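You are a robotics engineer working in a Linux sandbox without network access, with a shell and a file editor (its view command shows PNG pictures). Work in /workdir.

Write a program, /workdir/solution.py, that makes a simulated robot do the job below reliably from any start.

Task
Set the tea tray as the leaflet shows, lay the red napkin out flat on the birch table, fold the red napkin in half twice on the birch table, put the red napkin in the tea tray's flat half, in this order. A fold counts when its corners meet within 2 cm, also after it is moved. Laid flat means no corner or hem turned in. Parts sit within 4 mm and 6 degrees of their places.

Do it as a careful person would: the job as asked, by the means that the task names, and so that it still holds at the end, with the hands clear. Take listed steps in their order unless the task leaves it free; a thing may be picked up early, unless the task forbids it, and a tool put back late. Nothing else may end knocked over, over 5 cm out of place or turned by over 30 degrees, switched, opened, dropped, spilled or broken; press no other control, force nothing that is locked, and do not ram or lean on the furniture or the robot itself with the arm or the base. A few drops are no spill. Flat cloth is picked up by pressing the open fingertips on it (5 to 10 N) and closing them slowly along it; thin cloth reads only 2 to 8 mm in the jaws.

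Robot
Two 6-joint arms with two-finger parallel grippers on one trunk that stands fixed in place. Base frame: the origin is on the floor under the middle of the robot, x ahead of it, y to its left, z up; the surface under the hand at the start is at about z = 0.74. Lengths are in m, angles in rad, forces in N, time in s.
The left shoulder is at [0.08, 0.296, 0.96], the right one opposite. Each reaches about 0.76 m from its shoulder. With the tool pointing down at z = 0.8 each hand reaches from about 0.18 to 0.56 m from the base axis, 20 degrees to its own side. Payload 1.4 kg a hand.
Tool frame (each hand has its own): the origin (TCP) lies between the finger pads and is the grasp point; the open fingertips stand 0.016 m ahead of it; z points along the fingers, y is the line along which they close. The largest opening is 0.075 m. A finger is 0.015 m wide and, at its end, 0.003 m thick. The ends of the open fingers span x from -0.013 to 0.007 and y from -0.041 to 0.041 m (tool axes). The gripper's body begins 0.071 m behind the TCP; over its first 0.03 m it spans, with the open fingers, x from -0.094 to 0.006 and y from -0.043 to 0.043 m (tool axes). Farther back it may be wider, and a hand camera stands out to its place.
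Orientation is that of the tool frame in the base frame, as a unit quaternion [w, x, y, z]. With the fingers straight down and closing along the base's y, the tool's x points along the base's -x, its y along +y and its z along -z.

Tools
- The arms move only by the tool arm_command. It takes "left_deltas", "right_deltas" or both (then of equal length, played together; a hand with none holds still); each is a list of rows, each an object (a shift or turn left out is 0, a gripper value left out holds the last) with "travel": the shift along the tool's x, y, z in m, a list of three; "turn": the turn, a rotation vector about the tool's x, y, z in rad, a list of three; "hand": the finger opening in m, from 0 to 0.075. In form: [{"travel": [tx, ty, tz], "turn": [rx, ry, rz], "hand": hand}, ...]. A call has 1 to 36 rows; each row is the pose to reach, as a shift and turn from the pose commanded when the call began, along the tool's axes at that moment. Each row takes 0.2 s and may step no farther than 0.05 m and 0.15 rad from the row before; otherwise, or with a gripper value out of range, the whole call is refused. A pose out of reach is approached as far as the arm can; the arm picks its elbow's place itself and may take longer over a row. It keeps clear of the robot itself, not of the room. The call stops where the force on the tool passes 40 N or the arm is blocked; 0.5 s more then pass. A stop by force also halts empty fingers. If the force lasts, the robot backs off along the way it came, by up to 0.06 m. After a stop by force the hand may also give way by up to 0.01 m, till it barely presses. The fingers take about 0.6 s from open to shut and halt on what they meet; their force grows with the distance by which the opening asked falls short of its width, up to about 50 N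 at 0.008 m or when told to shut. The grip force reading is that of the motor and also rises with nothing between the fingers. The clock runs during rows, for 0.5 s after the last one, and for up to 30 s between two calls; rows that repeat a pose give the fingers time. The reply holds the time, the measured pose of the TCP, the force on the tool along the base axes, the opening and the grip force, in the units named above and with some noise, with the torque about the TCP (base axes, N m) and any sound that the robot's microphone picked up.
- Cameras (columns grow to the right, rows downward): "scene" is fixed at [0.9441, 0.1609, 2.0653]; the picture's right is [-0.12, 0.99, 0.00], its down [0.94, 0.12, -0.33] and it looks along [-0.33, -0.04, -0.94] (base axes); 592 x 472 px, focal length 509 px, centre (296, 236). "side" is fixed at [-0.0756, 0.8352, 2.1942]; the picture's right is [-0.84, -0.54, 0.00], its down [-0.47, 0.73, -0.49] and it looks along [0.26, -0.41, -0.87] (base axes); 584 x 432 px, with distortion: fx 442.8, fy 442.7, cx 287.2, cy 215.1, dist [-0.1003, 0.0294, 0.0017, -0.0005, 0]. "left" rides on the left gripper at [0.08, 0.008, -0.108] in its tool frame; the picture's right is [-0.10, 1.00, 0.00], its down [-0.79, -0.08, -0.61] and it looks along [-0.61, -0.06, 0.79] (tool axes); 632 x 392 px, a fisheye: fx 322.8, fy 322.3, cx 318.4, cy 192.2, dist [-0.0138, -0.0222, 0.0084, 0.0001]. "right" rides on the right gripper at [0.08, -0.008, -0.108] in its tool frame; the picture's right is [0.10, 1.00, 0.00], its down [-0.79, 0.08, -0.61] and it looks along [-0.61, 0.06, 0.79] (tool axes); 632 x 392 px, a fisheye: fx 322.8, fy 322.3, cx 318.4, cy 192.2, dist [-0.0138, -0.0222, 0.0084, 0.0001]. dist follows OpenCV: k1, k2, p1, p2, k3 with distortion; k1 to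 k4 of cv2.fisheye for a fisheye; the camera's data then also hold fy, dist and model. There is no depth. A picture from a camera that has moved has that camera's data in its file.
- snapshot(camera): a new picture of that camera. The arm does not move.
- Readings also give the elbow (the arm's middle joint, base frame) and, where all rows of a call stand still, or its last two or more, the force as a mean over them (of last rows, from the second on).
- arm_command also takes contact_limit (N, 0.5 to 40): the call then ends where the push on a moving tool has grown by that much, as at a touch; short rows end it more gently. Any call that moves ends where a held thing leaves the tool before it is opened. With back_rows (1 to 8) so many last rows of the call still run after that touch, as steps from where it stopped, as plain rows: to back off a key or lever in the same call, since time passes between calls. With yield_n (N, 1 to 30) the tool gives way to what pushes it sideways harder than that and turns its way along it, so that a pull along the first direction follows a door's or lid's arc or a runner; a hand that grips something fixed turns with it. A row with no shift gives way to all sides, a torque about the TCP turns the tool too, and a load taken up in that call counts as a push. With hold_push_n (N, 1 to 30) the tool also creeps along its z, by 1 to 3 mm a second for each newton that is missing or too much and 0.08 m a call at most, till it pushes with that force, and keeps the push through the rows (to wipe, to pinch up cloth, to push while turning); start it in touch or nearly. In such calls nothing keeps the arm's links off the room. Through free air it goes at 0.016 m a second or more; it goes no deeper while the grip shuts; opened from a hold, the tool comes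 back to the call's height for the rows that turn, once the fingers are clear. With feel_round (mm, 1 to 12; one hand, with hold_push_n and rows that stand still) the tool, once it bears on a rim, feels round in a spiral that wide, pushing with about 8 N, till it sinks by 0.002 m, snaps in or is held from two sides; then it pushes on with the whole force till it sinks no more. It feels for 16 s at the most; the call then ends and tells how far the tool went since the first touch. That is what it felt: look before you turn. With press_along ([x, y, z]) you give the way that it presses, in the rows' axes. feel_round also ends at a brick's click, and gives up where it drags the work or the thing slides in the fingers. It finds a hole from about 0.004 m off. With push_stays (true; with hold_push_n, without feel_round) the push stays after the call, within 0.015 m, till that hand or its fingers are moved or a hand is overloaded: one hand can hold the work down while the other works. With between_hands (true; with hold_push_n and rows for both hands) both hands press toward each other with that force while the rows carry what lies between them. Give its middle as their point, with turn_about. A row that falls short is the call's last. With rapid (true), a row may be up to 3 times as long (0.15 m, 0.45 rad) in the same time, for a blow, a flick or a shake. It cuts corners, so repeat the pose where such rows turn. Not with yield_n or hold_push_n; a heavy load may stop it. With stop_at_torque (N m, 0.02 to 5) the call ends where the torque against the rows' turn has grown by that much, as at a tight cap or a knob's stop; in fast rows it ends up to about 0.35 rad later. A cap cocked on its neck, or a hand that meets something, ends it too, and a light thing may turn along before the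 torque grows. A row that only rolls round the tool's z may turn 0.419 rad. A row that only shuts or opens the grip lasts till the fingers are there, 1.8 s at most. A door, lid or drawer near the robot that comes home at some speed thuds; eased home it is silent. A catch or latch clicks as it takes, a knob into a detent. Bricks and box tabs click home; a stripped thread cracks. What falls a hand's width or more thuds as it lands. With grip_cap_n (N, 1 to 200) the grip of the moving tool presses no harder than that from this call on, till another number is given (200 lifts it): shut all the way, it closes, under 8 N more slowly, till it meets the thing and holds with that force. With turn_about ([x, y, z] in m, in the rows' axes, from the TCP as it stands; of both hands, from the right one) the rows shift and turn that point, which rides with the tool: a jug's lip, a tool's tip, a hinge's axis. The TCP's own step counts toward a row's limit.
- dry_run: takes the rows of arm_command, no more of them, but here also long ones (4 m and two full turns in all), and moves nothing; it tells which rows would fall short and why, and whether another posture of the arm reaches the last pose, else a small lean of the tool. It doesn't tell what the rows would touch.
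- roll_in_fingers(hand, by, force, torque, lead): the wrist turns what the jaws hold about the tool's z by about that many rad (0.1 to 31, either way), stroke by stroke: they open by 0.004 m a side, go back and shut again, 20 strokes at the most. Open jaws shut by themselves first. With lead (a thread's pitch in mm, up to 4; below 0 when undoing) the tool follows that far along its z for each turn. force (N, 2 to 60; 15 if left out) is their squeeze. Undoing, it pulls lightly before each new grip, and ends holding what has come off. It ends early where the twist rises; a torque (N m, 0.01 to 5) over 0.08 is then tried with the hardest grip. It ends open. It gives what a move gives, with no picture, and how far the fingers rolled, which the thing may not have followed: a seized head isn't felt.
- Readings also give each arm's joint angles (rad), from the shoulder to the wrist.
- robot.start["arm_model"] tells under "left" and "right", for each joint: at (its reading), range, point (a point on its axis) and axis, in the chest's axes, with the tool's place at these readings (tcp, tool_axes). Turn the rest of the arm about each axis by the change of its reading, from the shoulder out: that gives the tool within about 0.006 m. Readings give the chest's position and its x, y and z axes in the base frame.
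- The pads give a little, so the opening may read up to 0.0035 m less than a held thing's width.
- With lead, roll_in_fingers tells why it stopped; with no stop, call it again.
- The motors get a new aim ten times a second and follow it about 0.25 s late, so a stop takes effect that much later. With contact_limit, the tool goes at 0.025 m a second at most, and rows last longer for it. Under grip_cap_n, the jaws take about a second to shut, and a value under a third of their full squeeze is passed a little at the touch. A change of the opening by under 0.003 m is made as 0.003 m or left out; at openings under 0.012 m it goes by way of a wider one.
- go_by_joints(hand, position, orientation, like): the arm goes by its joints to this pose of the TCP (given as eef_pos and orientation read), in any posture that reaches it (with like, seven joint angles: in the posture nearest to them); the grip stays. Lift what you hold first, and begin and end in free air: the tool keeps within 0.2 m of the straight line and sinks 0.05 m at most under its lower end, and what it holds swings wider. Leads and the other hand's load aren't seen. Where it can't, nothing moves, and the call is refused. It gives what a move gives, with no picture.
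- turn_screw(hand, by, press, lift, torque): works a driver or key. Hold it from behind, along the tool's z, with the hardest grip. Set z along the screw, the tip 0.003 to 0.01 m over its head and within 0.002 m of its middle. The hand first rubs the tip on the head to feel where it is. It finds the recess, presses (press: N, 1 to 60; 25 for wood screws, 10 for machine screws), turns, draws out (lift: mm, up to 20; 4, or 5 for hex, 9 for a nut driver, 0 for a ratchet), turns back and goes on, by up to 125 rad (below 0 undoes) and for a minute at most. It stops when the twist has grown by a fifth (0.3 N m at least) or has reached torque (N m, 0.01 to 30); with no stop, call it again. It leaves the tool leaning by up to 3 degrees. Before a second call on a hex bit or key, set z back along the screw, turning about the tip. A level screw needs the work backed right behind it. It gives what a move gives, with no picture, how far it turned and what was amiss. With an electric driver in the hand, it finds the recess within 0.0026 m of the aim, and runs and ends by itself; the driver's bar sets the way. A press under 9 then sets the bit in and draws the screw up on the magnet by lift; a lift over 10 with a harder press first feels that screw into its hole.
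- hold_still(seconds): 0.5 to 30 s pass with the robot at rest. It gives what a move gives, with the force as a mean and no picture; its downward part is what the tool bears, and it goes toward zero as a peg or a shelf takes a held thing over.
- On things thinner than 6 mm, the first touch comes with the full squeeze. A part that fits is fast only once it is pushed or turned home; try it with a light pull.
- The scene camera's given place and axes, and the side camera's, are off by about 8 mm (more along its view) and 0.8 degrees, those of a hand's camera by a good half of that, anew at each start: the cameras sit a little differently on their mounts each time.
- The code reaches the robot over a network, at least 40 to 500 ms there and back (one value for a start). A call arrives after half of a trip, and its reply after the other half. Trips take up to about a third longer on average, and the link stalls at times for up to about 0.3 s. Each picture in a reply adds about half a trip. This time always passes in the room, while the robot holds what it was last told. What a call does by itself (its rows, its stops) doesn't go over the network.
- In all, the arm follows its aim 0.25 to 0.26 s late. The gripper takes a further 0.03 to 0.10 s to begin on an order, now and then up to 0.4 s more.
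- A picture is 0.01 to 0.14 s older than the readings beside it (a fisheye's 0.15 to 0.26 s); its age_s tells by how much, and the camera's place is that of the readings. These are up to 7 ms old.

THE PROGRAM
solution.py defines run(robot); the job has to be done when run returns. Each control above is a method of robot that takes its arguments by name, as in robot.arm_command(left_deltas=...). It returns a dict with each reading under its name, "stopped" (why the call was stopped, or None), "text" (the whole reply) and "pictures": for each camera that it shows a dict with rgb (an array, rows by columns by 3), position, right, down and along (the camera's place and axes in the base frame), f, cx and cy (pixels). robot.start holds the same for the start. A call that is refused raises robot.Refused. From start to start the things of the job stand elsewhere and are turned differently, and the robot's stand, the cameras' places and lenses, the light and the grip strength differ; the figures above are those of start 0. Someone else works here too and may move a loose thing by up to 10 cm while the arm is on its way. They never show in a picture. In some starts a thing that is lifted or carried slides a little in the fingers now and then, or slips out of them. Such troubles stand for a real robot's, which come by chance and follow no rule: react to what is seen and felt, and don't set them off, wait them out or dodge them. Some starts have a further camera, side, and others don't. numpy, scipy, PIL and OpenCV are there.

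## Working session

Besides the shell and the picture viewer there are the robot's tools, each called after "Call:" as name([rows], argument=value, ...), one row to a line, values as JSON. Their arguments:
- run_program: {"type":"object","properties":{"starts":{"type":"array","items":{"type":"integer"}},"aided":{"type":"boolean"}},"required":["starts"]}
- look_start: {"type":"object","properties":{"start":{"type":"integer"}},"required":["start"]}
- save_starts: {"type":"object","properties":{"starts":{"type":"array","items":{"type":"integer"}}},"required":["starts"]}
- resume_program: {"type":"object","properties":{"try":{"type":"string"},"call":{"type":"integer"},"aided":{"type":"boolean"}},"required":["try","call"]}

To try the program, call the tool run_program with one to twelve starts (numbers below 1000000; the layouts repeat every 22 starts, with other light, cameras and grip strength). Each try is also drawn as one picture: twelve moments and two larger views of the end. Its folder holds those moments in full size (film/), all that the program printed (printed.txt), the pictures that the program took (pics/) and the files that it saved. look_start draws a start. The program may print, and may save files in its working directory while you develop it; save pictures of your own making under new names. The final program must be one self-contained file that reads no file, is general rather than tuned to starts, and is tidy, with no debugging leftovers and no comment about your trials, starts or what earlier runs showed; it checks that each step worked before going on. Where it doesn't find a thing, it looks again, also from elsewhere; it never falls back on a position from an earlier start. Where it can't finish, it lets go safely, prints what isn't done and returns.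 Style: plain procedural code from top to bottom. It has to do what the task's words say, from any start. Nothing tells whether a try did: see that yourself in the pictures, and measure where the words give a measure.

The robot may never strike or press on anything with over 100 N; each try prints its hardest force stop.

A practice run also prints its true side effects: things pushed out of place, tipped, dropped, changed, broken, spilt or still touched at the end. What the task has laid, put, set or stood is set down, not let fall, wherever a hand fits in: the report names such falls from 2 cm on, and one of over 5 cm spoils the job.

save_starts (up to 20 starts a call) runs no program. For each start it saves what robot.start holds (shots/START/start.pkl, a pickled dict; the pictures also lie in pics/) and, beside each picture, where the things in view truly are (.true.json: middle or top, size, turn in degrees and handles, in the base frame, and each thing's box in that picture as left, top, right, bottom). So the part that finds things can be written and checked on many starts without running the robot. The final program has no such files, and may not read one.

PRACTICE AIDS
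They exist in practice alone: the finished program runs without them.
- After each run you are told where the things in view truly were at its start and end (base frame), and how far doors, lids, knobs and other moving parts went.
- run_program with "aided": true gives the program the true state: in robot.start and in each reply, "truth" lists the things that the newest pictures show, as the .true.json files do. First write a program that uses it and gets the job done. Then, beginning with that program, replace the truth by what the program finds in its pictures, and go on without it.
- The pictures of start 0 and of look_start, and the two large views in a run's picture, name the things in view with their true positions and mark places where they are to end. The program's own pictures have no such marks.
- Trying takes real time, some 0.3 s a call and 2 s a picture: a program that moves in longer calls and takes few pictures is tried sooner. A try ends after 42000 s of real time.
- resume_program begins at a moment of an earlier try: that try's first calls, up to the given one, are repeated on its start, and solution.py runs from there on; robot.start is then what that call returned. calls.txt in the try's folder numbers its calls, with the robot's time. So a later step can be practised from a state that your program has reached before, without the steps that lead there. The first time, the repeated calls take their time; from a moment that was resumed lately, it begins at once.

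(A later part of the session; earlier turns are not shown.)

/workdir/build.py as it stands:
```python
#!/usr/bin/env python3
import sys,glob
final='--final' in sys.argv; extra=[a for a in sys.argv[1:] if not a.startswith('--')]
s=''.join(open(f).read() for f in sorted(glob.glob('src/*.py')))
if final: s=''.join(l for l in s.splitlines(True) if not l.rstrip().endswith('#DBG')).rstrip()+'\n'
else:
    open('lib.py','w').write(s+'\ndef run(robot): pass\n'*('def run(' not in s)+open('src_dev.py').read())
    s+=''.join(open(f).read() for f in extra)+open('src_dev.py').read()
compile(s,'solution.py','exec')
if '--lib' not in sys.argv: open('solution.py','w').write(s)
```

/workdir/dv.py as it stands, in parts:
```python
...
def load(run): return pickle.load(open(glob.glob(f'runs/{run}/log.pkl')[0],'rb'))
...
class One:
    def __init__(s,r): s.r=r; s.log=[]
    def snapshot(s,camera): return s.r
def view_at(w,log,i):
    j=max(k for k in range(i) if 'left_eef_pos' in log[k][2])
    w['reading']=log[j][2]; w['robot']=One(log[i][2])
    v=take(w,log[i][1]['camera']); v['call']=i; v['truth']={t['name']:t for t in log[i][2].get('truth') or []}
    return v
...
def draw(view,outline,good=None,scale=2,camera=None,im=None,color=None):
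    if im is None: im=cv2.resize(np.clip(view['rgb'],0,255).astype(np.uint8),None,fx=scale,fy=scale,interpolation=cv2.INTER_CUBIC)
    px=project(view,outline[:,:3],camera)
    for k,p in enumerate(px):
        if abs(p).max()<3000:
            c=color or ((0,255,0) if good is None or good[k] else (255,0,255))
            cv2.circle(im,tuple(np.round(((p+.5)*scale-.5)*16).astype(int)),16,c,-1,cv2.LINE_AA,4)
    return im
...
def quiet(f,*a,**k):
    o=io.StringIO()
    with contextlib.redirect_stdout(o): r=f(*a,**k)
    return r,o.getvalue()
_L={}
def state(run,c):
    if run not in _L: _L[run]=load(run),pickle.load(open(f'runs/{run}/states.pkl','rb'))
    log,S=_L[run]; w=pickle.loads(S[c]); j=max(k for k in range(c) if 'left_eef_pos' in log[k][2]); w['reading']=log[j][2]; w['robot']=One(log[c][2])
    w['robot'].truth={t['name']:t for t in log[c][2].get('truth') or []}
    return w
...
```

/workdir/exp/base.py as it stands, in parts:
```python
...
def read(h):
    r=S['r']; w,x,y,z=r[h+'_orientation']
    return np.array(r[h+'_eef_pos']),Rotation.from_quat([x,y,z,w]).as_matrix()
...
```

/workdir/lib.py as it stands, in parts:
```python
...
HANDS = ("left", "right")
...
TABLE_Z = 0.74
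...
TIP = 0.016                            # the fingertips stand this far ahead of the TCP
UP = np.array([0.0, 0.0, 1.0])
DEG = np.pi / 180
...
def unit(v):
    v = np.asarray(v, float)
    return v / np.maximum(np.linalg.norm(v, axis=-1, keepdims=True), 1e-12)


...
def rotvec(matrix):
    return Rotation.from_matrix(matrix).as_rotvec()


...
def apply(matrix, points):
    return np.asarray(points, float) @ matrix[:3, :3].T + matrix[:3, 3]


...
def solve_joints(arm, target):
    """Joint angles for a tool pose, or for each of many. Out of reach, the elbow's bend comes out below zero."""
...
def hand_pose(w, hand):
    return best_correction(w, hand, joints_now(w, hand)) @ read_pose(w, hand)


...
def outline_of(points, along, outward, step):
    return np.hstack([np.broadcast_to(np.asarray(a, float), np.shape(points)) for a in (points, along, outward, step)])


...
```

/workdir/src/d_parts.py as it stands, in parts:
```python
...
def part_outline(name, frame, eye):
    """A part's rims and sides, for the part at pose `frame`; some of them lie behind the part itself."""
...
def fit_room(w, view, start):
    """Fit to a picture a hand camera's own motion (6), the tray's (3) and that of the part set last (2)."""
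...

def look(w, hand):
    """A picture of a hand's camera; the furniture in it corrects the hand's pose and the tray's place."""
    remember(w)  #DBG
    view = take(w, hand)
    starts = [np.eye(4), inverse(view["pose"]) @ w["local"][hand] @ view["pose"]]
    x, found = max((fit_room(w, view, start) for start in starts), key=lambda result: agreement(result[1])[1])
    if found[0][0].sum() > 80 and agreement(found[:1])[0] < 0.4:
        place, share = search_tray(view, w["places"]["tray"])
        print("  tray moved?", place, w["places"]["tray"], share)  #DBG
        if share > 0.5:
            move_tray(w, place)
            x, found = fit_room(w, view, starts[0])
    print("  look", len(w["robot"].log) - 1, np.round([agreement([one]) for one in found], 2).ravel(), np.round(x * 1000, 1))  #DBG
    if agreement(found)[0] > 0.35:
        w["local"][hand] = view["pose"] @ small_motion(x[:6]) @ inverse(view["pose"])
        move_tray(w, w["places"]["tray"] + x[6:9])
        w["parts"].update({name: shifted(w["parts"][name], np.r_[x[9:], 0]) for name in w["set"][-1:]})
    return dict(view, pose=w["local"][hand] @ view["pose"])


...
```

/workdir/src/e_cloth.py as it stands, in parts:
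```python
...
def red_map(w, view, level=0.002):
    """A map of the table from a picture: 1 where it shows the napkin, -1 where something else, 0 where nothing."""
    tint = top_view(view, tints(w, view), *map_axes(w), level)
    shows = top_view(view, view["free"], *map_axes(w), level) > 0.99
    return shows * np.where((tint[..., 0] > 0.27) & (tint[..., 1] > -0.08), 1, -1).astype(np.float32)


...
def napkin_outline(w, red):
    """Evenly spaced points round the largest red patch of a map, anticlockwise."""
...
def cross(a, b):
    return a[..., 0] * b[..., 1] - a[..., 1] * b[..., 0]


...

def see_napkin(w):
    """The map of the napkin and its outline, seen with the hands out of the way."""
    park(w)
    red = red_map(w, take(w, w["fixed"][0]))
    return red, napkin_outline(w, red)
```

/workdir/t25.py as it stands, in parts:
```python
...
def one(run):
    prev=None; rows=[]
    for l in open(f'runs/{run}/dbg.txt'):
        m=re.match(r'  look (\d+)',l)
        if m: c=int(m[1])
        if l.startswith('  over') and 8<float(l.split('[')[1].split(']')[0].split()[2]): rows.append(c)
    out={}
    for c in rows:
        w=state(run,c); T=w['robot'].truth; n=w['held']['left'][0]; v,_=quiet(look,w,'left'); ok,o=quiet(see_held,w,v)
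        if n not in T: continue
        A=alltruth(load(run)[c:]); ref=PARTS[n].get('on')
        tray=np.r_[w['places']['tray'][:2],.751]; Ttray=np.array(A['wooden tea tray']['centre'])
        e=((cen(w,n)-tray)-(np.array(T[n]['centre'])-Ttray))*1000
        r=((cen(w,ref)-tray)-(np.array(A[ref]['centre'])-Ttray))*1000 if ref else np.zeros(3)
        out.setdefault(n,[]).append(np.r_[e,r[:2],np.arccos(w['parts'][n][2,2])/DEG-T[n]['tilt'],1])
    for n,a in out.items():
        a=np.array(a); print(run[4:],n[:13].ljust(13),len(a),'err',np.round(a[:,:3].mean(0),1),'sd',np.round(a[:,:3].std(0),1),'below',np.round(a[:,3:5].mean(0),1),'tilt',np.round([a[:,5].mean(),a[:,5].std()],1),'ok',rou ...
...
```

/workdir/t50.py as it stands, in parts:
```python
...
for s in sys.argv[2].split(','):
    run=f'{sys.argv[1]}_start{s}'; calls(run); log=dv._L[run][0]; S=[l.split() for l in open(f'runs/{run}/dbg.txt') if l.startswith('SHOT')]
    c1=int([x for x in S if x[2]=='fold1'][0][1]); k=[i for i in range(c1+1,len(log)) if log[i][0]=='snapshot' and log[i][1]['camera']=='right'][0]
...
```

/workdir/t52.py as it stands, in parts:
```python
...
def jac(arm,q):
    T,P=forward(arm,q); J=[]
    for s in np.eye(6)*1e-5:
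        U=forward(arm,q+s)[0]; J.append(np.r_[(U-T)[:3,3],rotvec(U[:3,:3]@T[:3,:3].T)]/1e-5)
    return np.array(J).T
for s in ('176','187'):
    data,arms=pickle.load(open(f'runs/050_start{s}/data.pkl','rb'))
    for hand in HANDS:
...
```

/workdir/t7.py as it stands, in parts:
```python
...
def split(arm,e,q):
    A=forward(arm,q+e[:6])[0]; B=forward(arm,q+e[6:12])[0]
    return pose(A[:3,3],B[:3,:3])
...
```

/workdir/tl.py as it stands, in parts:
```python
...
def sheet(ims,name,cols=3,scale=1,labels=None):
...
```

```bash
cd /workdir && cat >> t52.py <<'E'
import matplotlib; matplotlib.use('Agg'); import matplotlib.pyplot as plt
fig,ax=plt.subplots(2,3,figsize=(13,7))
for s in ('176','187'):
    data,arms=pickle.load(open(f'runs/050_start{s}/data.pkl','rb'))
    for hand in HANDS:
      for L in (0,25,45):
        D=[(solve_joints(arms[h],cmd)-q,-jac(arms[h],q).T@np.r_[F,M]) for h,lean,k,cmd,q,F,M,f,hp in data if h==hand and lean==L]
        if not D: continue
        X,Y=np.array(D).transpose(1,0,2)
        for j in range(6): ax.flat[j].plot(X[:,j]*1000,Y[:,j],'.-',lw=.4,ms=3)
plt.tight_layout(); plt.savefig('v/a.png',dpi=75)
E
python3 t52.py >/dev/null; for s in 176 187; do grep -E "^(left|right) (25|45) [0-6] " runs/050_start$s/dbg.txt | sed 's/\[[^]]*\]//' | tr -s ' ' | cut -c1-70 | paste - - | cut -c1-150; done
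```

```text
left 25 0 [0.6 0.4 8.3] [-0.3, 0.6, 3.3] True	left 25 1 [0.3 0.4 4.3] [-1.3, -0.4, 2.7] True
left 25 2 [-0.2 0.6 3. ] [5.1, -3.5, 8.8] True	left 25 3 [-0.1 0.5 1.9] [-5.5, 3.1, 13.0] True
left 25 4 [-0.6 0.7 1.1] [-3.2, 2.0, 17.3] True	left 25 5 [-0.6 0.5 0.4] [-1.0, 0.8, 21.3] True
left 25 6 [-1.1 -0. -0.5] [-3.0, 2.3, 25.5] True	left 45 0 [1.9 0.5 8.1] [0.2, -0.7, 2.7] True
left 45 1 [1.2 0.6 4.2] [-7.3, 5.9, 8.0] True	left 45 2 [1. 0.2 3.4] [-4.8, 3.7, 11.0] True
left 45 3 [0.8 0.2 2.4] [-12.0, 9.1, 16.4] True	left 45 4 [ 0.8 -0.2 1.2] [-16.1, 12.5, 22.0] True
left 45 5 [ 0.8 -0.7 0.2] [-17.4, 13.9, 27.0] True	left 45 6 [ 0.4 -0.7 -1.1] [-17.7, 13.4, 31.5] True
right 25 0 [ 2.3 -3.4 10.6] [-0.8, -0.9, 3.3] True	right 25 1 [ 2.3 -2.8 6.7] [-1.2, 0.5, 2.4] True
right 25 2 [ 0.4 -3.3 1.2] [-11.4, -0.9, 1.5] True	right 25 3 [ 1.2 -2.8 -3. ] [-13.5, -1.4, 2.0] True
right 25 4 [ 2.4 -3. -5. ] [-1.0, 1.0, 2.8] True	right 25 5 [ 2.5 -2.2 -8.8] [-2.0, 0.3, 3.4] True
right 25 6 [ 2.5 -2.1 -10.2] [-13.8, -1.7, 7.6] True	right 45 0 [-1.8 3. 8.8] [1.3, 0.3, 3.0] True
right 45 1 [-2.1 2.8 4. ] [-10.8, -4.2, 3.6] True	right 45 2 [-1.8 3. 1.2] [-7.3, -1.9, 3.9] True
right 45 3 [-1.3 3. -1.9] [0.3, 0.6, 3.2] True	right 45 4 [-2.3 2. -7.3] [-9.1, -2.7, 3.0] True
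right 45 5 [-1.9 2.2 -9.8] [-12.4, -3.7, 6.9] True	right 45 6 [ 0.1 2.8 -10.8] [-13.8, -4.8, 8.5] True
left 25 0 [-0.7 -0.1 11.3] [-3.6, 2.1, 3.3] True	left 25 1 [-1.2 0. 7.5] [0.6, 0.0, 3.1] True
left 25 2 [-1.4 0.9 2.9] [-7.2, 4.4, 4.7] True	left 25 3 [-1.7 1. 2.1] [-4.3, 2.1, 8.5] True
left 25 4 [-1.9 1. 1.3] [1.7, -2.0, 13.6] True	left 25 5 [-2.1 1.2 0.4] [1.3, -0.8, 17.0] True
left 25 6 [-2.2 1.1 -0.5] [-1.6, -0.8, 22.2] True	left 45 0 [-0.1 1. 8.3] [-6.2, 2.8, 3.5] True
left 45 1 [0.6 0.9 4.9] [-0.9, -0.7, 2.9] True	left 45 2 [0.2 0.9 1.9] [-10.7, 6.2, 6.5] True
left 45 3 [0.2 0. 1. ] [-16.0, 8.5, 11.6] True	left 45 4 [ 0.2 -1.2 -0. ] [-16.7, 10.2, 14.2] True
left 45 5 [ 0.8 -0.3 -0.8] [-10.2, 6.5, 18.3] True	left 45 6 [ 1.8 -0.4 -1.8] [-20.3, 11.3, 23.4] True
right 25 0 [-0.5 -2.5 9.4] [-1.9, -0.9, 3.4] True	right 25 1 [-0.7 -2.3 3.9] [-11.2, -7.7, 1.3] True
right 25 2 [-0.3 -3. 1.5] [-1.9, -1.0, 2.2] True	right 25 3 [-0.7 -2.8 -1.8] [-0.6, -0.1, 2.8] True
right 25 4 [-1. -3.4 -5.2] [-11.3, -8.3, 6.2] True	right 25 5 [-1.4 -2.8 -5.9] [-6.9, -5.8, 10.5] True
right 25 6 [-1.9 -2.6 -7.3] [-8.6, -7.8, 14.2] True	right 45 0 [3. 3.8 5.6] [-9.1, -1.2, 3.3] True
right 45 1 [2.9 3.9 1.7] [-9.2, -0.4, 2.6] True	right 45 2 [ 2.8 4.4 -2.3] [-9.2, -0.6, 2.7] True
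right 45 3 [ 2.9 4.6 -6.8] [-15.4, -0.3, 3.2] True	right 45 4 [ 2.9 4.4 -8.7] [4.8, -0.6, 6.0] True
right 45 5 [ 2.8 4.3 -9.6] [2.0, 0.5, 9.8] True	right 45 6 [ 2.8 4.4 -10.7] [-7.8, -0.1, 13.9] TrueTraceback (most recent call last):
  File "/workdir/t52.py", line 19, in <module>
    import matplotlib; matplotlib.use('Agg'); import matplotlib.pyplot as plt
    ^^^^^^^^^^^^^^^^^
ModuleNotFoundError: No module named 'matplotlib'
```

View /workdir/v/a.png

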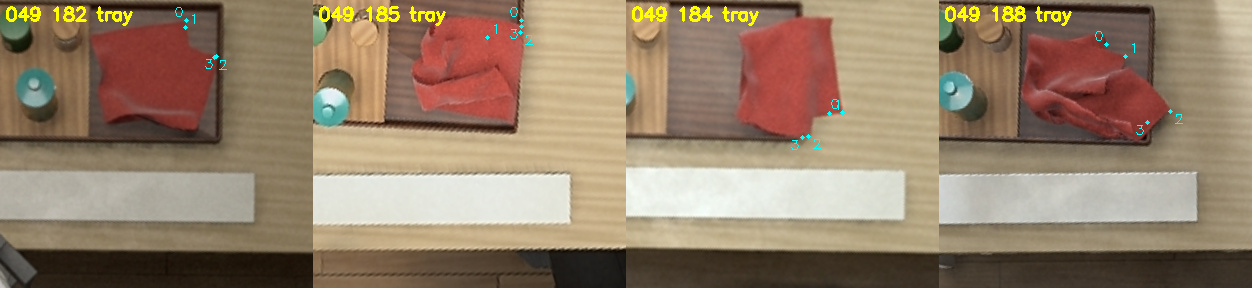

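```bash
cd /workdir && cat > pl.py <<'E'
import cv2,numpy as np
COL=[(255,0,0),(0,140,0),(0,0,255),(200,120,0),(160,0,200),(0,160,160),(90,90,90)]
def panel(series,title='',size=(400,280),line=True,lim=None):
    im=np.full((size[1],size[0],3),255,np.uint8); A=np.vstack(series); lo,hi=(A.min(0),A.max(0)) if lim is None else map(np.array,lim)
    P=lambda p:np.int32(np.c_[30+(p[:,0]-lo[0])/(hi[0]-lo[0]+1e-9)*(size[0]-40),size[1]-20-(p[:,1]-lo[1])/(hi[1]-lo[1]+1e-9)*(size[1]-40)])
    for k,s in enumerate(series):
        q=P(np.array(s,float))
        if line: cv2.polylines(im,[q],False,tuple(min(255,c+120) for c in COL[k%7]),1)
        for p in q: cv2.circle(im,tuple(map(int,p)),2,COL[k%7],-1)
    cv2.putText(im,f'{title} x {lo[0]:.3g}..{hi[0]:.3g} y {lo[1]:.3g}..{hi[1]:.3g}',(4,12),0,.42,(0,0,0),1); return im
def save(ps,cols=3):
    ps=ps+[ps[0]*0+255]*(-len(ps)%cols); cv2.imwrite('v/a.png',np.vstack([np.hstack(ps[i:i+cols]) for i in range(0,len(ps),cols)])[:,:,::-1])
E
sed -i '/^import matplotlib/,$d' t52.py && cat >> t52.py <<'E'
import pl
S=[[] for _ in range(6)]
for s in ('176','187'):
    data,arms=pickle.load(open(f'runs/050_start{s}/data.pkl','rb'))
    for hand in HANDS:
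      for L in (0,25,45):
        D=[(solve_joints(arms[h],cmd)-q,-jac(arms[h],q).T@np.r_[F,M]) for h,lean,k,cmd,q,F,M,f,hp in data if h==hand and lean==L]
        if not D: continue
        X,Y=np.array(D).transpose(1,0,2)
        for j in range(6): S[j].append(np.c_[X[:,j]*1000,Y[:,j]]-np.r_[X[0,j]*1000,Y[0,j]])
pl.save([pl.panel(S[j],f'J{j+1}',line=False) for j in range(6)])
E
python3 t52.py >/dev/null
```

```text
(no output)
```

View /workdir/v/a.png

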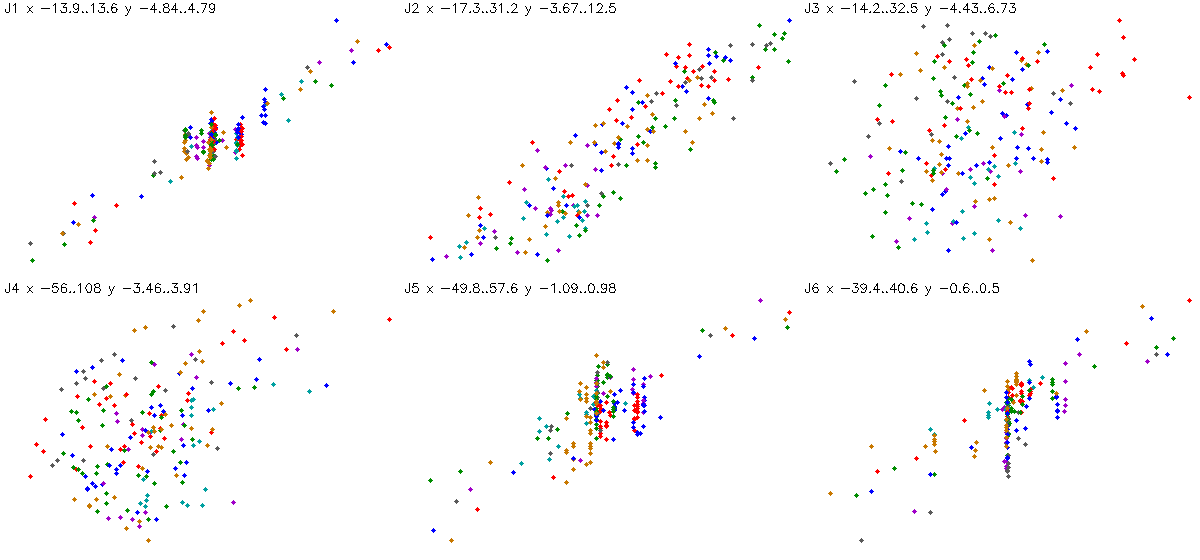

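```bash
cd /workdir && for s in 176 179 182 184 186 188 190 192; do echo "== $s"; sed -n '/RESULT/,/CHECKPOINT fold2/p' runs/049_start$s/dbg.txt | grep -E "^  (fold|pinch|cloth)|^FOLD" | sed "s/array//g; s/[{}']//g" | tr -s ' ' | cut -c1-90 | tr '\n' '|'; echo; done; sed -n 31,200p src/b_vision.py
```

```text
== 176
 fold 1.12 l: [(-92, 10), (-150, 40)], r: [(88, 10), (65, 30)]| cloth shift left: (([ 4., -2.]), 0.99), right: (([-0., 2.]), 0.98)| pinch left 0.0021 [-0.3 5.4 3.8]| pinch right 0.0018 [4. 0.6 1.6]|FOLD1 10:309 20:302 21:11 30:12 31:319 32:311 [152. 321. 153. 306.] 8 0.493| fold 0.74 l: [(-49, 40), (-90, 41)], r: [(-229, 20), (90, 41)]| cloth shift left: (([-2., -0.]), 0.95), right: (([ 2., -0.]), 0.99)| pinch left 0.0024 [ 11.6 -10.6 1. ]| pinch right 0.0021 [-2.6 0.5 -2. ]|FOLD2 10:14 20:83 21:82 30:91 31:90 32:32 [183. 214. 148. 159.] 43 0.285|
== 179
 fold 0.73 l: [(-90, 10), (-148, 42)], r: [(-270, 10), (-20, 31)]| cloth shift left: (([-0., -0.]), 0.99), right: (([-0., -0.]), 0.99)| pinch left 0.002 [-1.5 -0.2 -0.2]| pinch right 0.002 [ 3.2 -6.8 3. ]|FOLD1 10:310 20:318 21:10 30:8 31:305 32:313 [144. 315. 155. 307.] 9 0.485| fold 0.78 l: [(-77, 30), (-90, 41)], r: [(-257, 30), (90, 41)]| cloth shift left: (([-0., -0.]), 0.92), right: (([ 2., -2.]), 1.0)| pinch left 0.0022 [ 3.9 -11.3 -1.3]| pinch right 0.0018 [1. 4.4 2.6]|FOLD2 10:9 20:49 21:45 30:135 31:130 32:89 [198. 176. 147. 178.] 27 0.297|
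== 182
 fold 1.37 l: [(-80, 20), (-132, 39)], r: [(-260, 0), (30, 35)]| cloth shift left: (([2., 2.]), 1.0), right: (([-2., -4.]), 1.0)| pinch left 0.0022 [ 0.6 -3. -2.6]| pinch right 0.0018 [ 2.2 -3.2 -1.1]|FOLD1 10:310 20:316 21:11 30:9 31:301 32:307 [157. 317. 146. 315.] 6 0.499| fold 0.69 l: [(-58, 40), (-90, 41)], r: [(-238, 20), (90, 22)]| cloth shift left: (([-2., -0.]), 0.91), right: (([-0., -8.]), 1.0)| pinch left 0.0028 [ 10.1 -11.9 -2.7]| pinch right 0.002 [-1.2 1.7 -1. ]|FOLD2 10:12 20:78 21:68 30:75 31:66 32:14 [192. 231. 146. 150.] 46 0.281|
== 184
 fold 1.01 l: [(-87, 30), (-117, 44)], r: [(-267, 10), (27, 38)]| cloth shift left: (([2., 2.]), 0.99), right: (([-0., -0.]), 0.98)| pinch left 0.0022 [ 1.6 -8. -0.5]| pinch right 0.0022 [ 4.9 -6.4 1.1]|FOLD1 10:311 20:316 21:32 30:7 31:303 32:309 [141. 310. 157. 308.] 14 0.479| fold 0.64 l: [(-45, 40), (-73, 42)], r: [(-45, 20), (-90, 36)]| cloth shift left: (([-0., -0.]), 0.8), right: (([ 4., -0.]), 0.99)| pinch left 0.0026 [ 12.7 -11. -0.7]| pinch right 0.0019 [-6.4 7.3 1. ]|FOLD2 10:6 20:70 21:69 30:79 31:78 32:27 [212. 147. 166. 181.] 41 0.286|
== 186
 fold 1.16 l: [(-83, 10), (-135, 36)], r: [(-263, 0), (45, 35)]| cloth shift left: (([-2., -0.]), 1.0), right: (([-2., -0.]), 0.99)| pinch left 0.002 [-1.2 6.3 -1.9]| pinch right 0.0016 [ 4.1 -1. 0.1]|FOLD1 10:310 20:343 21:54 30:29 31:280 32:314 [165. 348. 148. 317.] 34 0.521| fold 0.21 l: [(-36, 40), (-90, 41)], r: [(-216, 0), (90, 36)]| cloth shift left: (([6., 2.]), 0.9), right: (([-0., -0.]), 0.99)| pinch left 0.0072 [12. -9.3 -2.3]| pinch right 0.002 [ 6.5 0.2 -2.6]|FOLD2 10:5 20:171 21:170 30:151 31:153 32:84 [212. 145. 186. 173.] 26 0.331|
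== 188
 fold 1.56 l: [(83, 20), (15, 45)], r: [(83, 10), (15, 40)]| cloth shift left: (([-4., -2.]), 1.0), right: (([-4., -2.]), 1.0)| pinch left 0.0021 [ 2.5 -11.3 -0. ]| pinch right 0.0022 [2.5 0.8 0.7]|FOLD1 10:308 20:308 21:2 30:40 31:312 32:313 [161. 309. 125. 313.] 9 0.463| fold 0.51 l: [(-64, 40), (-90, 41)], r: [(-244, 20), (90, 22)]| cloth shift left: (([ 4., -2.]), 0.84), right: (([ 4., -2.]), 0.99)| pinch left 0.0027 [ 11.3 -14.1 -0.4]| pinch right 0.0078 [-2.9 2. -1.7]|FOLD2 10:11 20:62 21:68 30:111 31:122 32:74 [215. 146. 142. 179.] 37 0.268|
== 190
 fold 1.54 l: [(-267, 20), (15, 45)], r: [(-267, 10), (15, 40)]| cloth shift left: (([-0., -2.]), 1.0), right: (([ 2., -2.]), 0.98)| pinch left 0.002 [ 6.2 -11.4 3.9]| pinch right 0.0021 [-1.9 -0.4 -1. ]|FOLD1 10:300 20:306 21:24 30:44 31:305 32:308 [141. 302. 118. 310.] 14 0.407|FOLD2 10:300 20:306 21:24 30:44 31:305 32:308 [141. 302. 118. 309.] 15 0.407|
== 192
 fold 1.31 l: [(-88, 20), (-132, 35)], r: [(-268, 10), (48, 34)]| cloth shift left: (([-0., 2.]), 0.99), right: (([-10., -6.]), 1.0)| pinch left 0.002 [ 0.8 -3.4 -1.4]| pinch right 0.002 [ 1. -0.4 -0.9]|FOLD1 10:311 20:339 21:35 30:26 31:287 32:314 [147. 338. 150. 312.] 24 0.491| fold 0.82 l: [(-63, 30), (-90, 31)], r: [(-243, 30), (90, 31)]| cloth shift left: (([12., -0.]), 0.92), right: (([ 2., -6.]), 0.98)| pinch left 0.002 [ 3.4 -6.8 -0.2]| pinch right 0.002 [-2.6 4.4 -2.4]|FOLD2 10:44 20:184 21:217 30:129 31:142 32:121 [225. 121. 154. 207.] 28 0.302|
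    """Pixels of points that are given in the camera's own axes."""
    x, y, z = local[..., 0], local[..., 1], local[..., 2]
    k = view["dist"]
    if view["fisheye"]:
        radius = np.hypot(x, y) + 1e-12
        angle = np.arctan2(radius, z)
        a2 = np.minimum(angle * angle, 2.2)
        scale = angle * (1 + a2 * (k[0] + a2 * (k[1] + a2 * (k[2] + a2 * k[3])))) / radius
        x, y = x * scale, y * scale
    else:
        x, y = x / np.maximum(z, 0.01), y / np.maximum(z, 0.01)
        if k is not None:
            r2 = np.minimum(x * x + y * y, 1.5)
            scale = 1 + r2 * (k[0] + r2 * (k[1] + r2 * k[4]))
            x, y = (x * scale + 2 * k[2] * x * y + k[3] * (r2 + 2 * x * x),
                    y * scale + 2 * k[3] * x * y + k[2] * (r2 + 2 * y * y))
    return np.stack([x, y], -1) * view["focal"] + view["centre"]


def project(view, points, camera=None):
    return lens(view, apply(inverse(view["pose"] if camera is None else camera), points))


def sample(image, pixels):
    """Image values at any array of pixels; zero outside the picture."""
    shape = pixels.shape[:-1]
    flat = np.clip(pixels.reshape(-1, 2), -9, 9999).astype(np.float32)
    grid = np.vstack([flat, np.zeros((1000 - len(flat) % 1000, 2), np.float32)]).reshape(-1, 1000, 2)
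    values = cv2.remap(image, grid, None, cv2.INTER_LINEAR)
    return values.reshape((-1,) + image.shape[2:])[:len(flat)].reshape(shape + image.shape[2:])


def box_corners(xs, ys, zs):
    return np.array([(x, y, z) for x in xs for y in ys for z in zs], float)


def hand_solids(width):
    """Convex pieces of the gripper in the tool frame: two fingers, the body, the camera on its stalk."""
    fingers = [np.vstack([box_corners((-0.006, 0.007), (inner, inner + side * 0.003), (TIP,)),
                          box_corners((-0.032, 0.007), (inner, inner + side * 0.009), (-0.02,)),
                          box_corners((-0.088, 0.007), (inner, inner + side * 0.027), (-0.062,))])
               for side, inner in ((-1, -width / 2), (1, width / 2))]
    pieces = [finger[part] for finger in fingers for part in (slice(0, 8), slice(4, 12))]
    return pieces + [box_corners((-0.094, 0.008), (-0.05, 0.05), (-0.062, -0.1))]


def paint_out(mask, view, camera, points):
    """Clear from a mask the picture of a convex solid."""
    shares = np.linspace(0, 1, 6)[:, None, None, None]
    local = apply(inverse(camera), (points[:, None] * shares + points[None] * (1 - shares)).reshape(-1, 3))
    local = local[local[:, 2] > 0.005]
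    if len(local):
        cv2.fillConvexPoly(mask, cv2.convexHull(np.clip(lens(view, local), -3000, 3000).astype(np.int32)), 0)


def free_area(w, view, fingers=True):
    """1 where the picture shows the room, 0 where the robot or the lens's rim is in the way."""
    mask = np.ones(view["rgb"].shape[:2], np.uint8)
    if view["fisheye"]:
        rows, columns = np.indices(mask.shape)
        mask[np.hypot(columns - view["centre"][0], rows - view["centre"][1]) > view["focal"][0]] = 0
    for hand in HANDS:
        tip, places = forward(w["arms"][hand], view["joints"][hand] + w["errors"][hand][:6])
        if hand == view["name"]:
            for solid in hand_solids(view["openings"][hand])[0 if fingers else -1:]:
                paint_out(mask, view, w["mounts"][hand] @ small_motion(w["errors"][hand][15:]), solid)
            continue
        stalk = box_corners((0.0, 0.105), (-0.022, 0.022), (-0.1, -0.135))
        for solid in hand_solids(view["openings"][hand]) + [stalk]:
            paint_out(mask, view, view["pose"], apply(tip, solid))
        ball = 0.05 * unit(box_corners((-1, 0, 1), (-1, 0, 1), (-1, 0, 1)))[::2]
        chain = np.vstack([places[1:], apply(tip, (-0.044, 0, -0.1))])
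        for a, b in zip(chain, chain[1:]):
            paint_out(mask, view, view["pose"], np.vstack([a + ball, b + ball]))
    margin = 9 if view["name"] in HANDS else 5
    return cv2.erode(mask, np.ones((margin, margin), np.uint8), borderValue=0).astype(np.float32)


# ---------------------------------------------------------------- fitting outlines to pictures
# An outline is an array with one row per point: place (3), direction of the edge (3), outward
# direction (3), and the colour step that is expected on going outward (3; zeros for any step).

GAMMA = 2.2                                # a lens blurs light, so edges are placed in light, not in pixel values
ANY = (0, 0, 0)
BRIGHTER = np.array([0.5, 0.5, 0.0])


def outline_of(points, along, outward, step):
    return np.hstack([np.broadcast_to(np.asarray(a, float), np.shape(points)) for a in (points, along, outward, step)])


def edge(a, b, outward, step, count=24):
    return outline_of(np.linspace(a, b, count), unit(np.subtract(b, a)), outward, step)


def spokes(count):
    angles = np.arange(count) * 2 * np.pi / count
    return np.stack([np.cos(angles), np.sin(angles), 0 * angles], 1)


def ring(centre, radius, step, count=40):
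    outward = spokes(count)
    return outline_of(centre + radius * outward, outward[:, [1, 0, 2]] * (-1, 1, 0), outward, step)


def placed(matrix, outline):
    turn = matrix[:3, :3].T
    return np.hstack([apply(matrix, outline[:, :3]), outline[:, 3:6] @ turn, outline[:, 6:9] @ turn, outline[:, 9:]])


def in_picture(view, camera, outline):
    """Pixels of an outline, and its outward normals in the picture."""
    points = outline[:, :3]
    pixels, ahead, outside = project(view, [points, points + 1e-4 * outline[:, 3:6], points + 1e-4 * outline[:, 6:9]],
                                     camera)
    normals = unit((ahead - pixels)[:, ::-1] * (1, -1))
    return pixels, normals * np.where(np.sum((outside - pixels) * normals, 1) < 0, -1, 1)[:, None]


def hidden(points, eye, drums):
    """Which points are hidden from the eye by drums, each given as (pose, radius, foot, top)."""
    covered = np.zeros(len(points), bool)
    for frame, radius, foot, top in drums:
        start = apply(inverse(frame), points)
        ray = apply(inverse(frame), eye) - start + 1e-9
        square, dot = np.sum(ray[:, :2] ** 2, 1), np.sum(start[:, :2] * ray[:, :2], 1)
        root = np.sqrt(np.maximum(dot ** 2 - square * (np.sum(start[:, :2] ** 2, 1) - (radius - 0.0002) ** 2), 0))
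        levels = np.sort((np.array([[foot + 0.0002], [top - 0.0002]]) - start[:, 2]) / ray[:, 2], 0)
        covered |= (np.maximum(np.maximum((-dot - root) / square, levels[0]), 0)
                    < np.minimum(np.minimum((-dot + root) / square, levels[1]), 1))
    return covered


def step_strength(steps, expected):
    """How well colour steps (points, ..., 3) agree with the steps expected at those points."""
    expected = expected.reshape((len(expected),) + (1,) * (steps.ndim - 2) + (3,))
    return np.where(expected.any(-1), np.sum(steps * expected, -1), np.linalg.norm(steps, axis=-1) / 1.7)


def find_edges(image, pixels, normals, expected, reach):
    """Offsets along the normals to the best edges within `reach` pixels, and the edges' strengths."""
    offsets = np.arange(-reach - 1.5, reach + 1.51, 0.5)
    line = pixels[:, None] + offsets[None, :, None] * normals[:, None]
    sideways = (normals[:, ::-1] * (1, -1))[:, None]
    light = (sample(image, np.array([line - sideways, line, line + sideways])) ** GAMMA).mean(0) + 100
    profile = light * light.mean(1, keepdims=True) ** (1 / GAMMA - 1) / GAMMA
    strength, offsets = step_strength(profile[:, 4:] - profile[:, :-4], expected), offsets[3:-3]
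    before, here, after = strength[:, :-2], strength[:, 1:-1], strength[:, 2:]
    merit = np.where((here >= before) & (here > after), np.sqrt(np.maximum(here, 0)), 0)
    best = np.arange(len(pixels)), np.argmax(merit * np.exp(-0.5 * (offsets / (0.8 * reach)) ** 2), 1)
    bend = np.minimum(before[best] - 2 * here[best] + after[best], -1e-6)
    fine = np.clip(0.25 * (before[best] - after[best]) / bend, -0.25, 0.25)
    return offsets[best[1]] + fine, merit[best] ** 2


def fit(x, sigma, models, reaches, expected=None):
    """Adjust parameters x until outlines lie on the edges in their pictures.

    Each model is (view, indices of the parameters it uses, function of x that gives the camera's pose, the
    outline and the drums that may hide it). Returns x, its covariance, and for each model which points
    were looked for and which of them were found.
    """
    expected = x if expected is None else expected
    for reach in reaches:
        systems = []
        for view, used, model in models:
            camera, outline, drums = model(x)
            pixels, normals = in_picture(view, camera, outline)
            seen = ~hidden(outline[:, :3], camera[:3, 3], drums) & (sample(view["free"], pixels) > 0.99)
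            offsets, strengths = find_edges(view["rgb"], pixels, normals, outline[:, 9:], reach)
```

```bash
cd /workdir && sed -n 200,272p src/b_vision.py; sed -n 190,216p src/d_parts.py
```

```text
            offsets, strengths = find_edges(view["rgb"], pixels, normals, outline[:, 9:], reach)
            slopes = np.zeros((len(pixels), len(x)))
            for index in used:
                camera, outline, _ = model(x + 1e-6 * (np.arange(len(x)) == index))
                slopes[:, index] = np.sum((project(view, outline[:, :3], camera) - pixels) * normals, 1) / 1e-6
            systems.append((slopes, offsets, seen * np.clip((strengths - 3) / 12, 0, 1), seen))
        slopes, offsets, weights, _ = (np.concatenate(part) for part in zip(*systems))
        change = np.zeros(len(x))
        for spread in (0.7, 0.45, 0.3, 0.2, 0.2):
            trust = weights / (1 + ((offsets - slopes @ change) / (spread * reach)) ** 2) ** 2
            normal = slopes.T @ (slopes * trust[:, None]) + np.diag(sigma ** -2.0)
            change = np.linalg.solve(normal, slopes.T @ (offsets * trust) + (expected - x) / sigma ** 2)
        x = x + change
    found = [(seen, (weights > 0.25) & (np.abs(offsets - slopes @ change) < 0.9))
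             for slopes, offsets, weights, seen in systems]
    return x, np.linalg.inv(normal), found


def agreement(found):
    """The share of the points looked for that were found, and their number."""
    hits = sum(int(good.sum()) for _, good in found)
    return hits / max(1, sum(int(seen.sum()) for seen, _ in found)), hits


def match_scores(view, outline, candidates, blur, camera=None):
    """How well an outline fits at each set of candidate points (candidates, points, 3)."""
    camera = view["pose"] if camera is None else camera
    if blur not in view["blurred"]:
        view["blurred"][blur] = np.log(cv2.GaussianBlur(view["rgb"], (0, 0), blur) + 20)
    normals = 1.3 * blur * in_picture(view, camera, outline)[1]
    pixels = project(view, candidates, camera)
    steps = sample(view["blurred"][blur], pixels + normals) - sample(view["blurred"][blur], pixels - normals)
    strength = np.clip(step_strength(steps.swapaxes(0, 1), outline[:, 9:]).T, -0.1, 0.25)
    free = cv2.erode(view["free"], np.ones((int(2 * blur) + 1,) * 2, np.uint8), borderValue=0)
    return np.sum(strength * sample(free, pixels), 1)


def edge_maps(view, reach):
    """For twelve directions: how near each pixel is to an edge that faces that way (1: on it, 0: out of reach)."""
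    if "edges" not in view:
        image = cv2.GaussianBlur(16 * np.sqrt(view["rgb"] + 4), (0, 0), 1.3)
        slopes = np.array([cv2.Sobel(image, -1, 1, 0), cv2.Sobel(image, -1, 0, 1)])
        dx, dy = np.take_along_axis(slopes, np.hypot(*slopes).argmax(-1)[None, :, :, None], -1)[..., 0]
        edges, facing = cv2.Canny(np.int16(dx), np.int16(dy), 9, 18, L2gradient=True) > 0, np.arctan2(dy, dx)
        view["edges"] = np.array([cv2.distanceTransform(np.uint8(~edges | (np.abs(np.sin(facing - angle)) > 0.28)), cv2.DIST_L2, 3)
                                  for angle in np.arange(12) * np.pi / 12])
    return np.maximum(1 - view["edges"] / reach, 0) * view["free"]


def grid(*ranges):
    """All combinations of values from -limit to limit, for ranges given as (limit, step)."""
    axes = [np.arange(-round(limit / step), round(limit / step) + 1) * step for limit, step in ranges]
    return np.stack(np.meshgrid(*axes, indexing="ij"), -1).reshape(-1, len(ranges))


def top_view(view, image, xs, ys, height=0.0):
    """An image of a view redrawn on a level plane; rows run along xs and columns along ys."""
    x, y = np.meshgrid(xs, ys, indexing="ij")
    return sample(image, project(view, np.stack([x, y, np.full_like(x, TABLE_Z + height)], -1)))



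def chroma(rgb):
    """Redness and blueness, whatever the brightness."""
    logs = np.log(rgb + 10)
    return logs[..., [0, 2]] - logs[..., 1:2]


def tints(w, view):
    """A picture's colours beside that of the table top."""
    if "tints" not in view:
        view["tints"] = chroma(cv2.GaussianBlur(view["rgb"], (0, 0), 0.8)) - w["table tint"][view["name"]]
    return view["tints"]

def fit_room(w, view, start):
    """Fit to a picture a hand camera's own motion (6), the tray's (3) and that of the part set last (2)."""
    hand, tray = view["name"], on_table(w["places"]["tray"])
    tip = inverse(w["mounts"][hand] @ small_motion(w["errors"][hand][15:]))

    def model_for(names):
        def model(x):
            camera, places = view["pose"] @ small_motion(x[:6]), dict(w["places"], tray=w["places"]["tray"] + x[6:9])
            frames = dict(w["parts"])
            frames.update({name: shifted(frames[name], np.r_[x[9:], 0]) for name in w["set"][-1:]})
            frames.update({name: on_table(places["tray"]) @ inverse(tray) @ frames[name] for name in w["set"]})
            outlines = [part_outline(name, frames[name], camera[:3, 3]) for name in w["set"] if "tray" in names]
            if hand in w["held"]:
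                frames[w["held"][hand][0]] = camera @ tip @ w["held"][hand][1]
            drums = [(frame, radius + 0.002 * (name not in w["set"]), foot, top)
                     for name, frame in frames.items() for radius, foot, top in PARTS[name]["drums"]]
            drums += [drum for name, drum in zip(RECESSES, insert_drums(places["tray"])) if name in w["set"]]
            return camera, np.vstack([room_outline(places, camera, names)] + outlines), drums
        return view, range(11), model

    sigma = np.r_[[0.003] * 3, [0.008] * 3, 0.001, 0.001, 0.005, 0.0005, 0.0005]
    x, _, found = fit(np.r_[start[:3, 3], rotvec(start[:3, :3]), np.zeros(5)], sigma,
                      [model_for(["tray"]), model_for(["table", "board"])], (12, 9, 7, 5, 3, 2, 2), np.zeros(11))
    return x, found
```

```bash
cd /workdir && python3 - <<'E'
import re
p='src/d_parts.py'; s=open(p).read()
s=s.replace('''def fit_room(w, view, start):
    """Fit to a picture a hand camera's own motion (6), the tray's (3) and that of the part set last (2)."""''','''def fit_room(w, view, start, marks):
    """Fit to a picture a hand camera's own motion (6), the tray's (3) and that of the part set last (2).

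    `marks` are further outlines that lie on the table.
    """''')
s=s.replace('''outlines = [part_outline(name, frames[name], camera[:3, 3]) for name in w["set"] if "tray" in names]''','''outlines = [part_outline(name, frames[name], camera[:3, 3]) for name in w["set"]] if "tray" in names else marks''')
s=s.replace('def look(w, hand):','def look(w, hand, *marks):').replace('(fit_room(w, view, start) for','(fit_room(w, view, start, list(marks)) for').replace('fit_room(w, view, starts[0])','fit_room(w, view, starts[0], list(marks))')
open(p,'w').write(s)
p='src/e_cloth.py'; s=open(p).read()
s=s.replace('''def see_napkin(w):''','''def hems_of(outline):
    """A napkin's outline as edges to look for in pictures."""
    along = np.c_[unit(np.roll(outline, -2, 0) - np.roll(outline, 2, 0)), 0 * outline[:, 0]]
    return outline_of(np.c_[outline, 0 * outline[:, 0] + TABLE_Z + 0.002], along, np.cross(along, UP), (0, 0.7, 0.3))[::3]


def see_napkin(w):''')
open(p,'w').write(s)
E
./build.py --lib; cat > t53.py <<'E'
# napkin-based camera fit at the fold hovers: effect on the pinch pose
from dv import *
import sys,dv,re
ims=[];L=[]
for s in sys.argv[2].split(','):
    run=f'{sys.argv[1]}_start{s}'; log=load(run); t=open(f'runs/{run}/dbg.txt').read(); t=t[t.find('RESULT'):t.find('CHECKPOINT fold2')]
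    for blk in t.split('\n  fold ')[1:]:
        cs=[int(x) for x in re.findall(r'look (\d+)',blk)[:2]]; sh=re.findall(r'array\((\[.*?\])',blk)[:2]; pz=dict((h,p) for h,p in re.findall(r'pinch (\w+) \S+ (\[.*?\])',blk))
        sc=max(k for k in range(cs[0]) if log[k][0]=='snapshot' and log[k][1]['camera']=='scene')
        w=state(run,cs[0]); o=napkin_outline(w,red_map(w,view_at(w,log,sc)))
        for c,hand,shift in zip(cs,HANDS,sh):
            w=state(run,c); quiet(look,w,hand); a=apply(hand_pose(w,hand),UP*TIP); Ra=hand_pose(w,hand)
            w=state(run,c); v,txt=quiet(look,w,hand,hems_of(o)); b=apply(hand_pose(w,hand),UP*TIP); Rb=hand_pose(w,hand)
            print(s,hand[0],txt.split('[')[1].split()[2:4],'tip',np.round((b-a)*1000,1),'rot',np.round(rotvec(Rb[:3,:3]@Ra[:3,:3].T)/DEG,1),'old shift',shift,'pinch',pz[hand])
            if '-p' in sys.argv: ims.append(draw(v,hems_of(o),scale=1,color=(0,255,255))); L.append(f'{s} {hand}')
    dv._L.clear()
if ims: sheet(ims,'a',4,.62,L)
E
python3 t53.py 049 176,179,182,184,185,186,192 | tr -s ' '; python3 t53.py 049 176,182,192 -p >/dev/null
```

```text
176 l ['0.57', '75.'] tip [-0.9 -1.7 -6.4] rot [ 0.1 0.5 -0.4] old shift [ 4., -2.] pinch [-0.3 5.4 3.8]
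176 r ['0.58', '83.'] tip [ 0.3 0.3 -0.8] rot [-0.1 0. -0.4] old shift [-0., 2.] pinch [4. 0.6 1.6]
176 l ['0.47', '94.'] tip [ 3.4 -0.1 0.1] rot [0. 0. 0.2] old shift [-2., -0.] pinch [ 11.6 -10.6 1. ]
176 r ['0.64', '110.'] tip [-0.4 2.8 0.1] rot [-0.1 -0.1 -0. ] old shift [ 2., -0.] pinch [-2.6 0.5 -2. ]
179 l ['0.63', '93.'] tip [ 0.4 -2.6 -1.2] rot [-0.1 -0. 0.1] old shift [-0., -0.] pinch [-1.5 -0.2 -0.2]
179 r ['0.64', '67.'] tip [-1.3 2.7 -4. ] rot [-0. 0.1 -0. ] old shift [-0., -0.] pinch [ 3.2 -6.8 3. ]
179 l ['0.7', '128.'] tip [ 1.3 -2.3 -1.6] rot [-0. -0.1 -0.1] old shift [-0., -0.] pinch [ 3.9 -11.3 -1.3]
179 r ['0.62', '160.'] tip [-2.9 5.4 -2.2] rot [ 0.2 -0.3 -0.1] old shift [ 2., -2.] pinch [1. 4.4 2.6]
182 l ['0.74', '132.'] tip [ 2.3 -2.3 0.3] rot [ 0.1 0. -0.1] old shift [2., 2.] pinch [ 0.6 -3. -2.6]
182 r ['0.74', '98.'] tip [ 0.9 5.4 -1.2] rot [-0.1 0.3 -0.1] old shift [-2., -4.] pinch [ 2.2 -3.2 -1.1]
182 l ['0.64', '126.'] tip [ 1.1 -3.5 -1.5] rot [-0. -0.1 -0. ] old shift [-2., -0.] pinch [ 10.1 -11.9 -2.7]
182 r ['0.63', '113.'] tip [-4.2 8.6 -2.1] rot [ 0. -0.3 -0.4] old shift [-0., -8.] pinch [-1.2 1.7 -1. ]
184 l ['0.68', '144.'] tip [ 1.3 -3.8 -1.4] rot [-0.1 0. -0.1] old shift [2., 2.] pinch [ 1.6 -8. -0.5]
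184 r ['0.54', '56.'] tip [-0.4 2.8 -3.7] rot [ 0. -0. -0.2] old shift [-0., -0.] pinch [ 4.9 -6.4 1.1]
184 l ['0.56', '115.'] tip [ 2.1 -2.4 -1.3] rot [ 0. -0.1 -0.3] old shift [-0., -0.] pinch [ 12.7 -11. -0.7]
184 r ['0.76', '72.'] tip [-1.1 1.7 -4.8] rot [0.2 0.1 0.1] old shift [ 4., -0.] pinch [-6.4 7.3 1. ]
185 l ['0.81', '109.'] tip [ 2.1 -1.8 -0.1] rot [ 0.1 -0. -0.2] old shift [-4., -0.] pinch [-0.6 -0.5 0.1]
185 r ['0.7', '76.'] tip [-0.6 0.7 -2.6] rot [-0.2 0.2 -0.2] old shift [2., 2.] pinch [ 3.4 -4.9 1.6]
185 l ['0.62', '118.'] tip [ 3.1 -1.9 -0.4] rot [ 0.1 -0. -0.1] old shift [-0., 2.] pinch [ 9. -14. -0.1]
185 r ['0.76', '109.'] tip [-2.1 3.9 -1.7] rot [ 0.1 -0.1 -0.2] old shift [-0., -2.] pinch [0.5 0. 1. ]
186 l ['0.69', '83.'] tip [ 0.9 -1.5 -1.5] rot [-0. -0. -0.1] old shift [-2., -0.] pinch [-1.2 6.3 -1.9]
186 r ['0.62', '87.'] tip [-3.5 0.6 -1.3] rot [0.3 0.4 0.1] old shift [-2., -0.] pinch [ 4.1 -1. 0.1]
186 l ['0.53', '102.'] tip [ 0.3 -0.8 0.8] rot [0.1 0. 0.2] old shift [6., 2.] pinch [12. -9.3 -2.3]
186 r ['0.58', '98.'] tip [-1. 1.1 -0.4] rot [ 0. -0. -0.] old shift [-0., -0.] pinch [ 6.5 0.2 -2.6]
192 l ['0.76', '145.'] tip [ 0.8 -2.6 -0.2] rot [ 0.1 -0. -0.1] old shift [-0., 2.] pinch [ 0.8 -3.4 -1.4]
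192 r ['0.73', '100.'] tip [ 0.3 6.7 -1.2] rot [ 0.3 0.1 -0.1] old shift [-10., -6.] pinch [ 1. -0.4 -0.9]
192 l ['0.62', '117.'] tip [ 0.9 0.1 -0.1] rot [ 0. -0. -0.2] old shift [12., -0.] pinch [ 3.4 -6.8 -0.2]
192 r ['0.56', '119.'] tip [-2.4 8.4 -0.9] rot [ 0. 0.1 -0.3] old shift [ 2., -6.] pinch [-2.6 4.4 -2.4]
```

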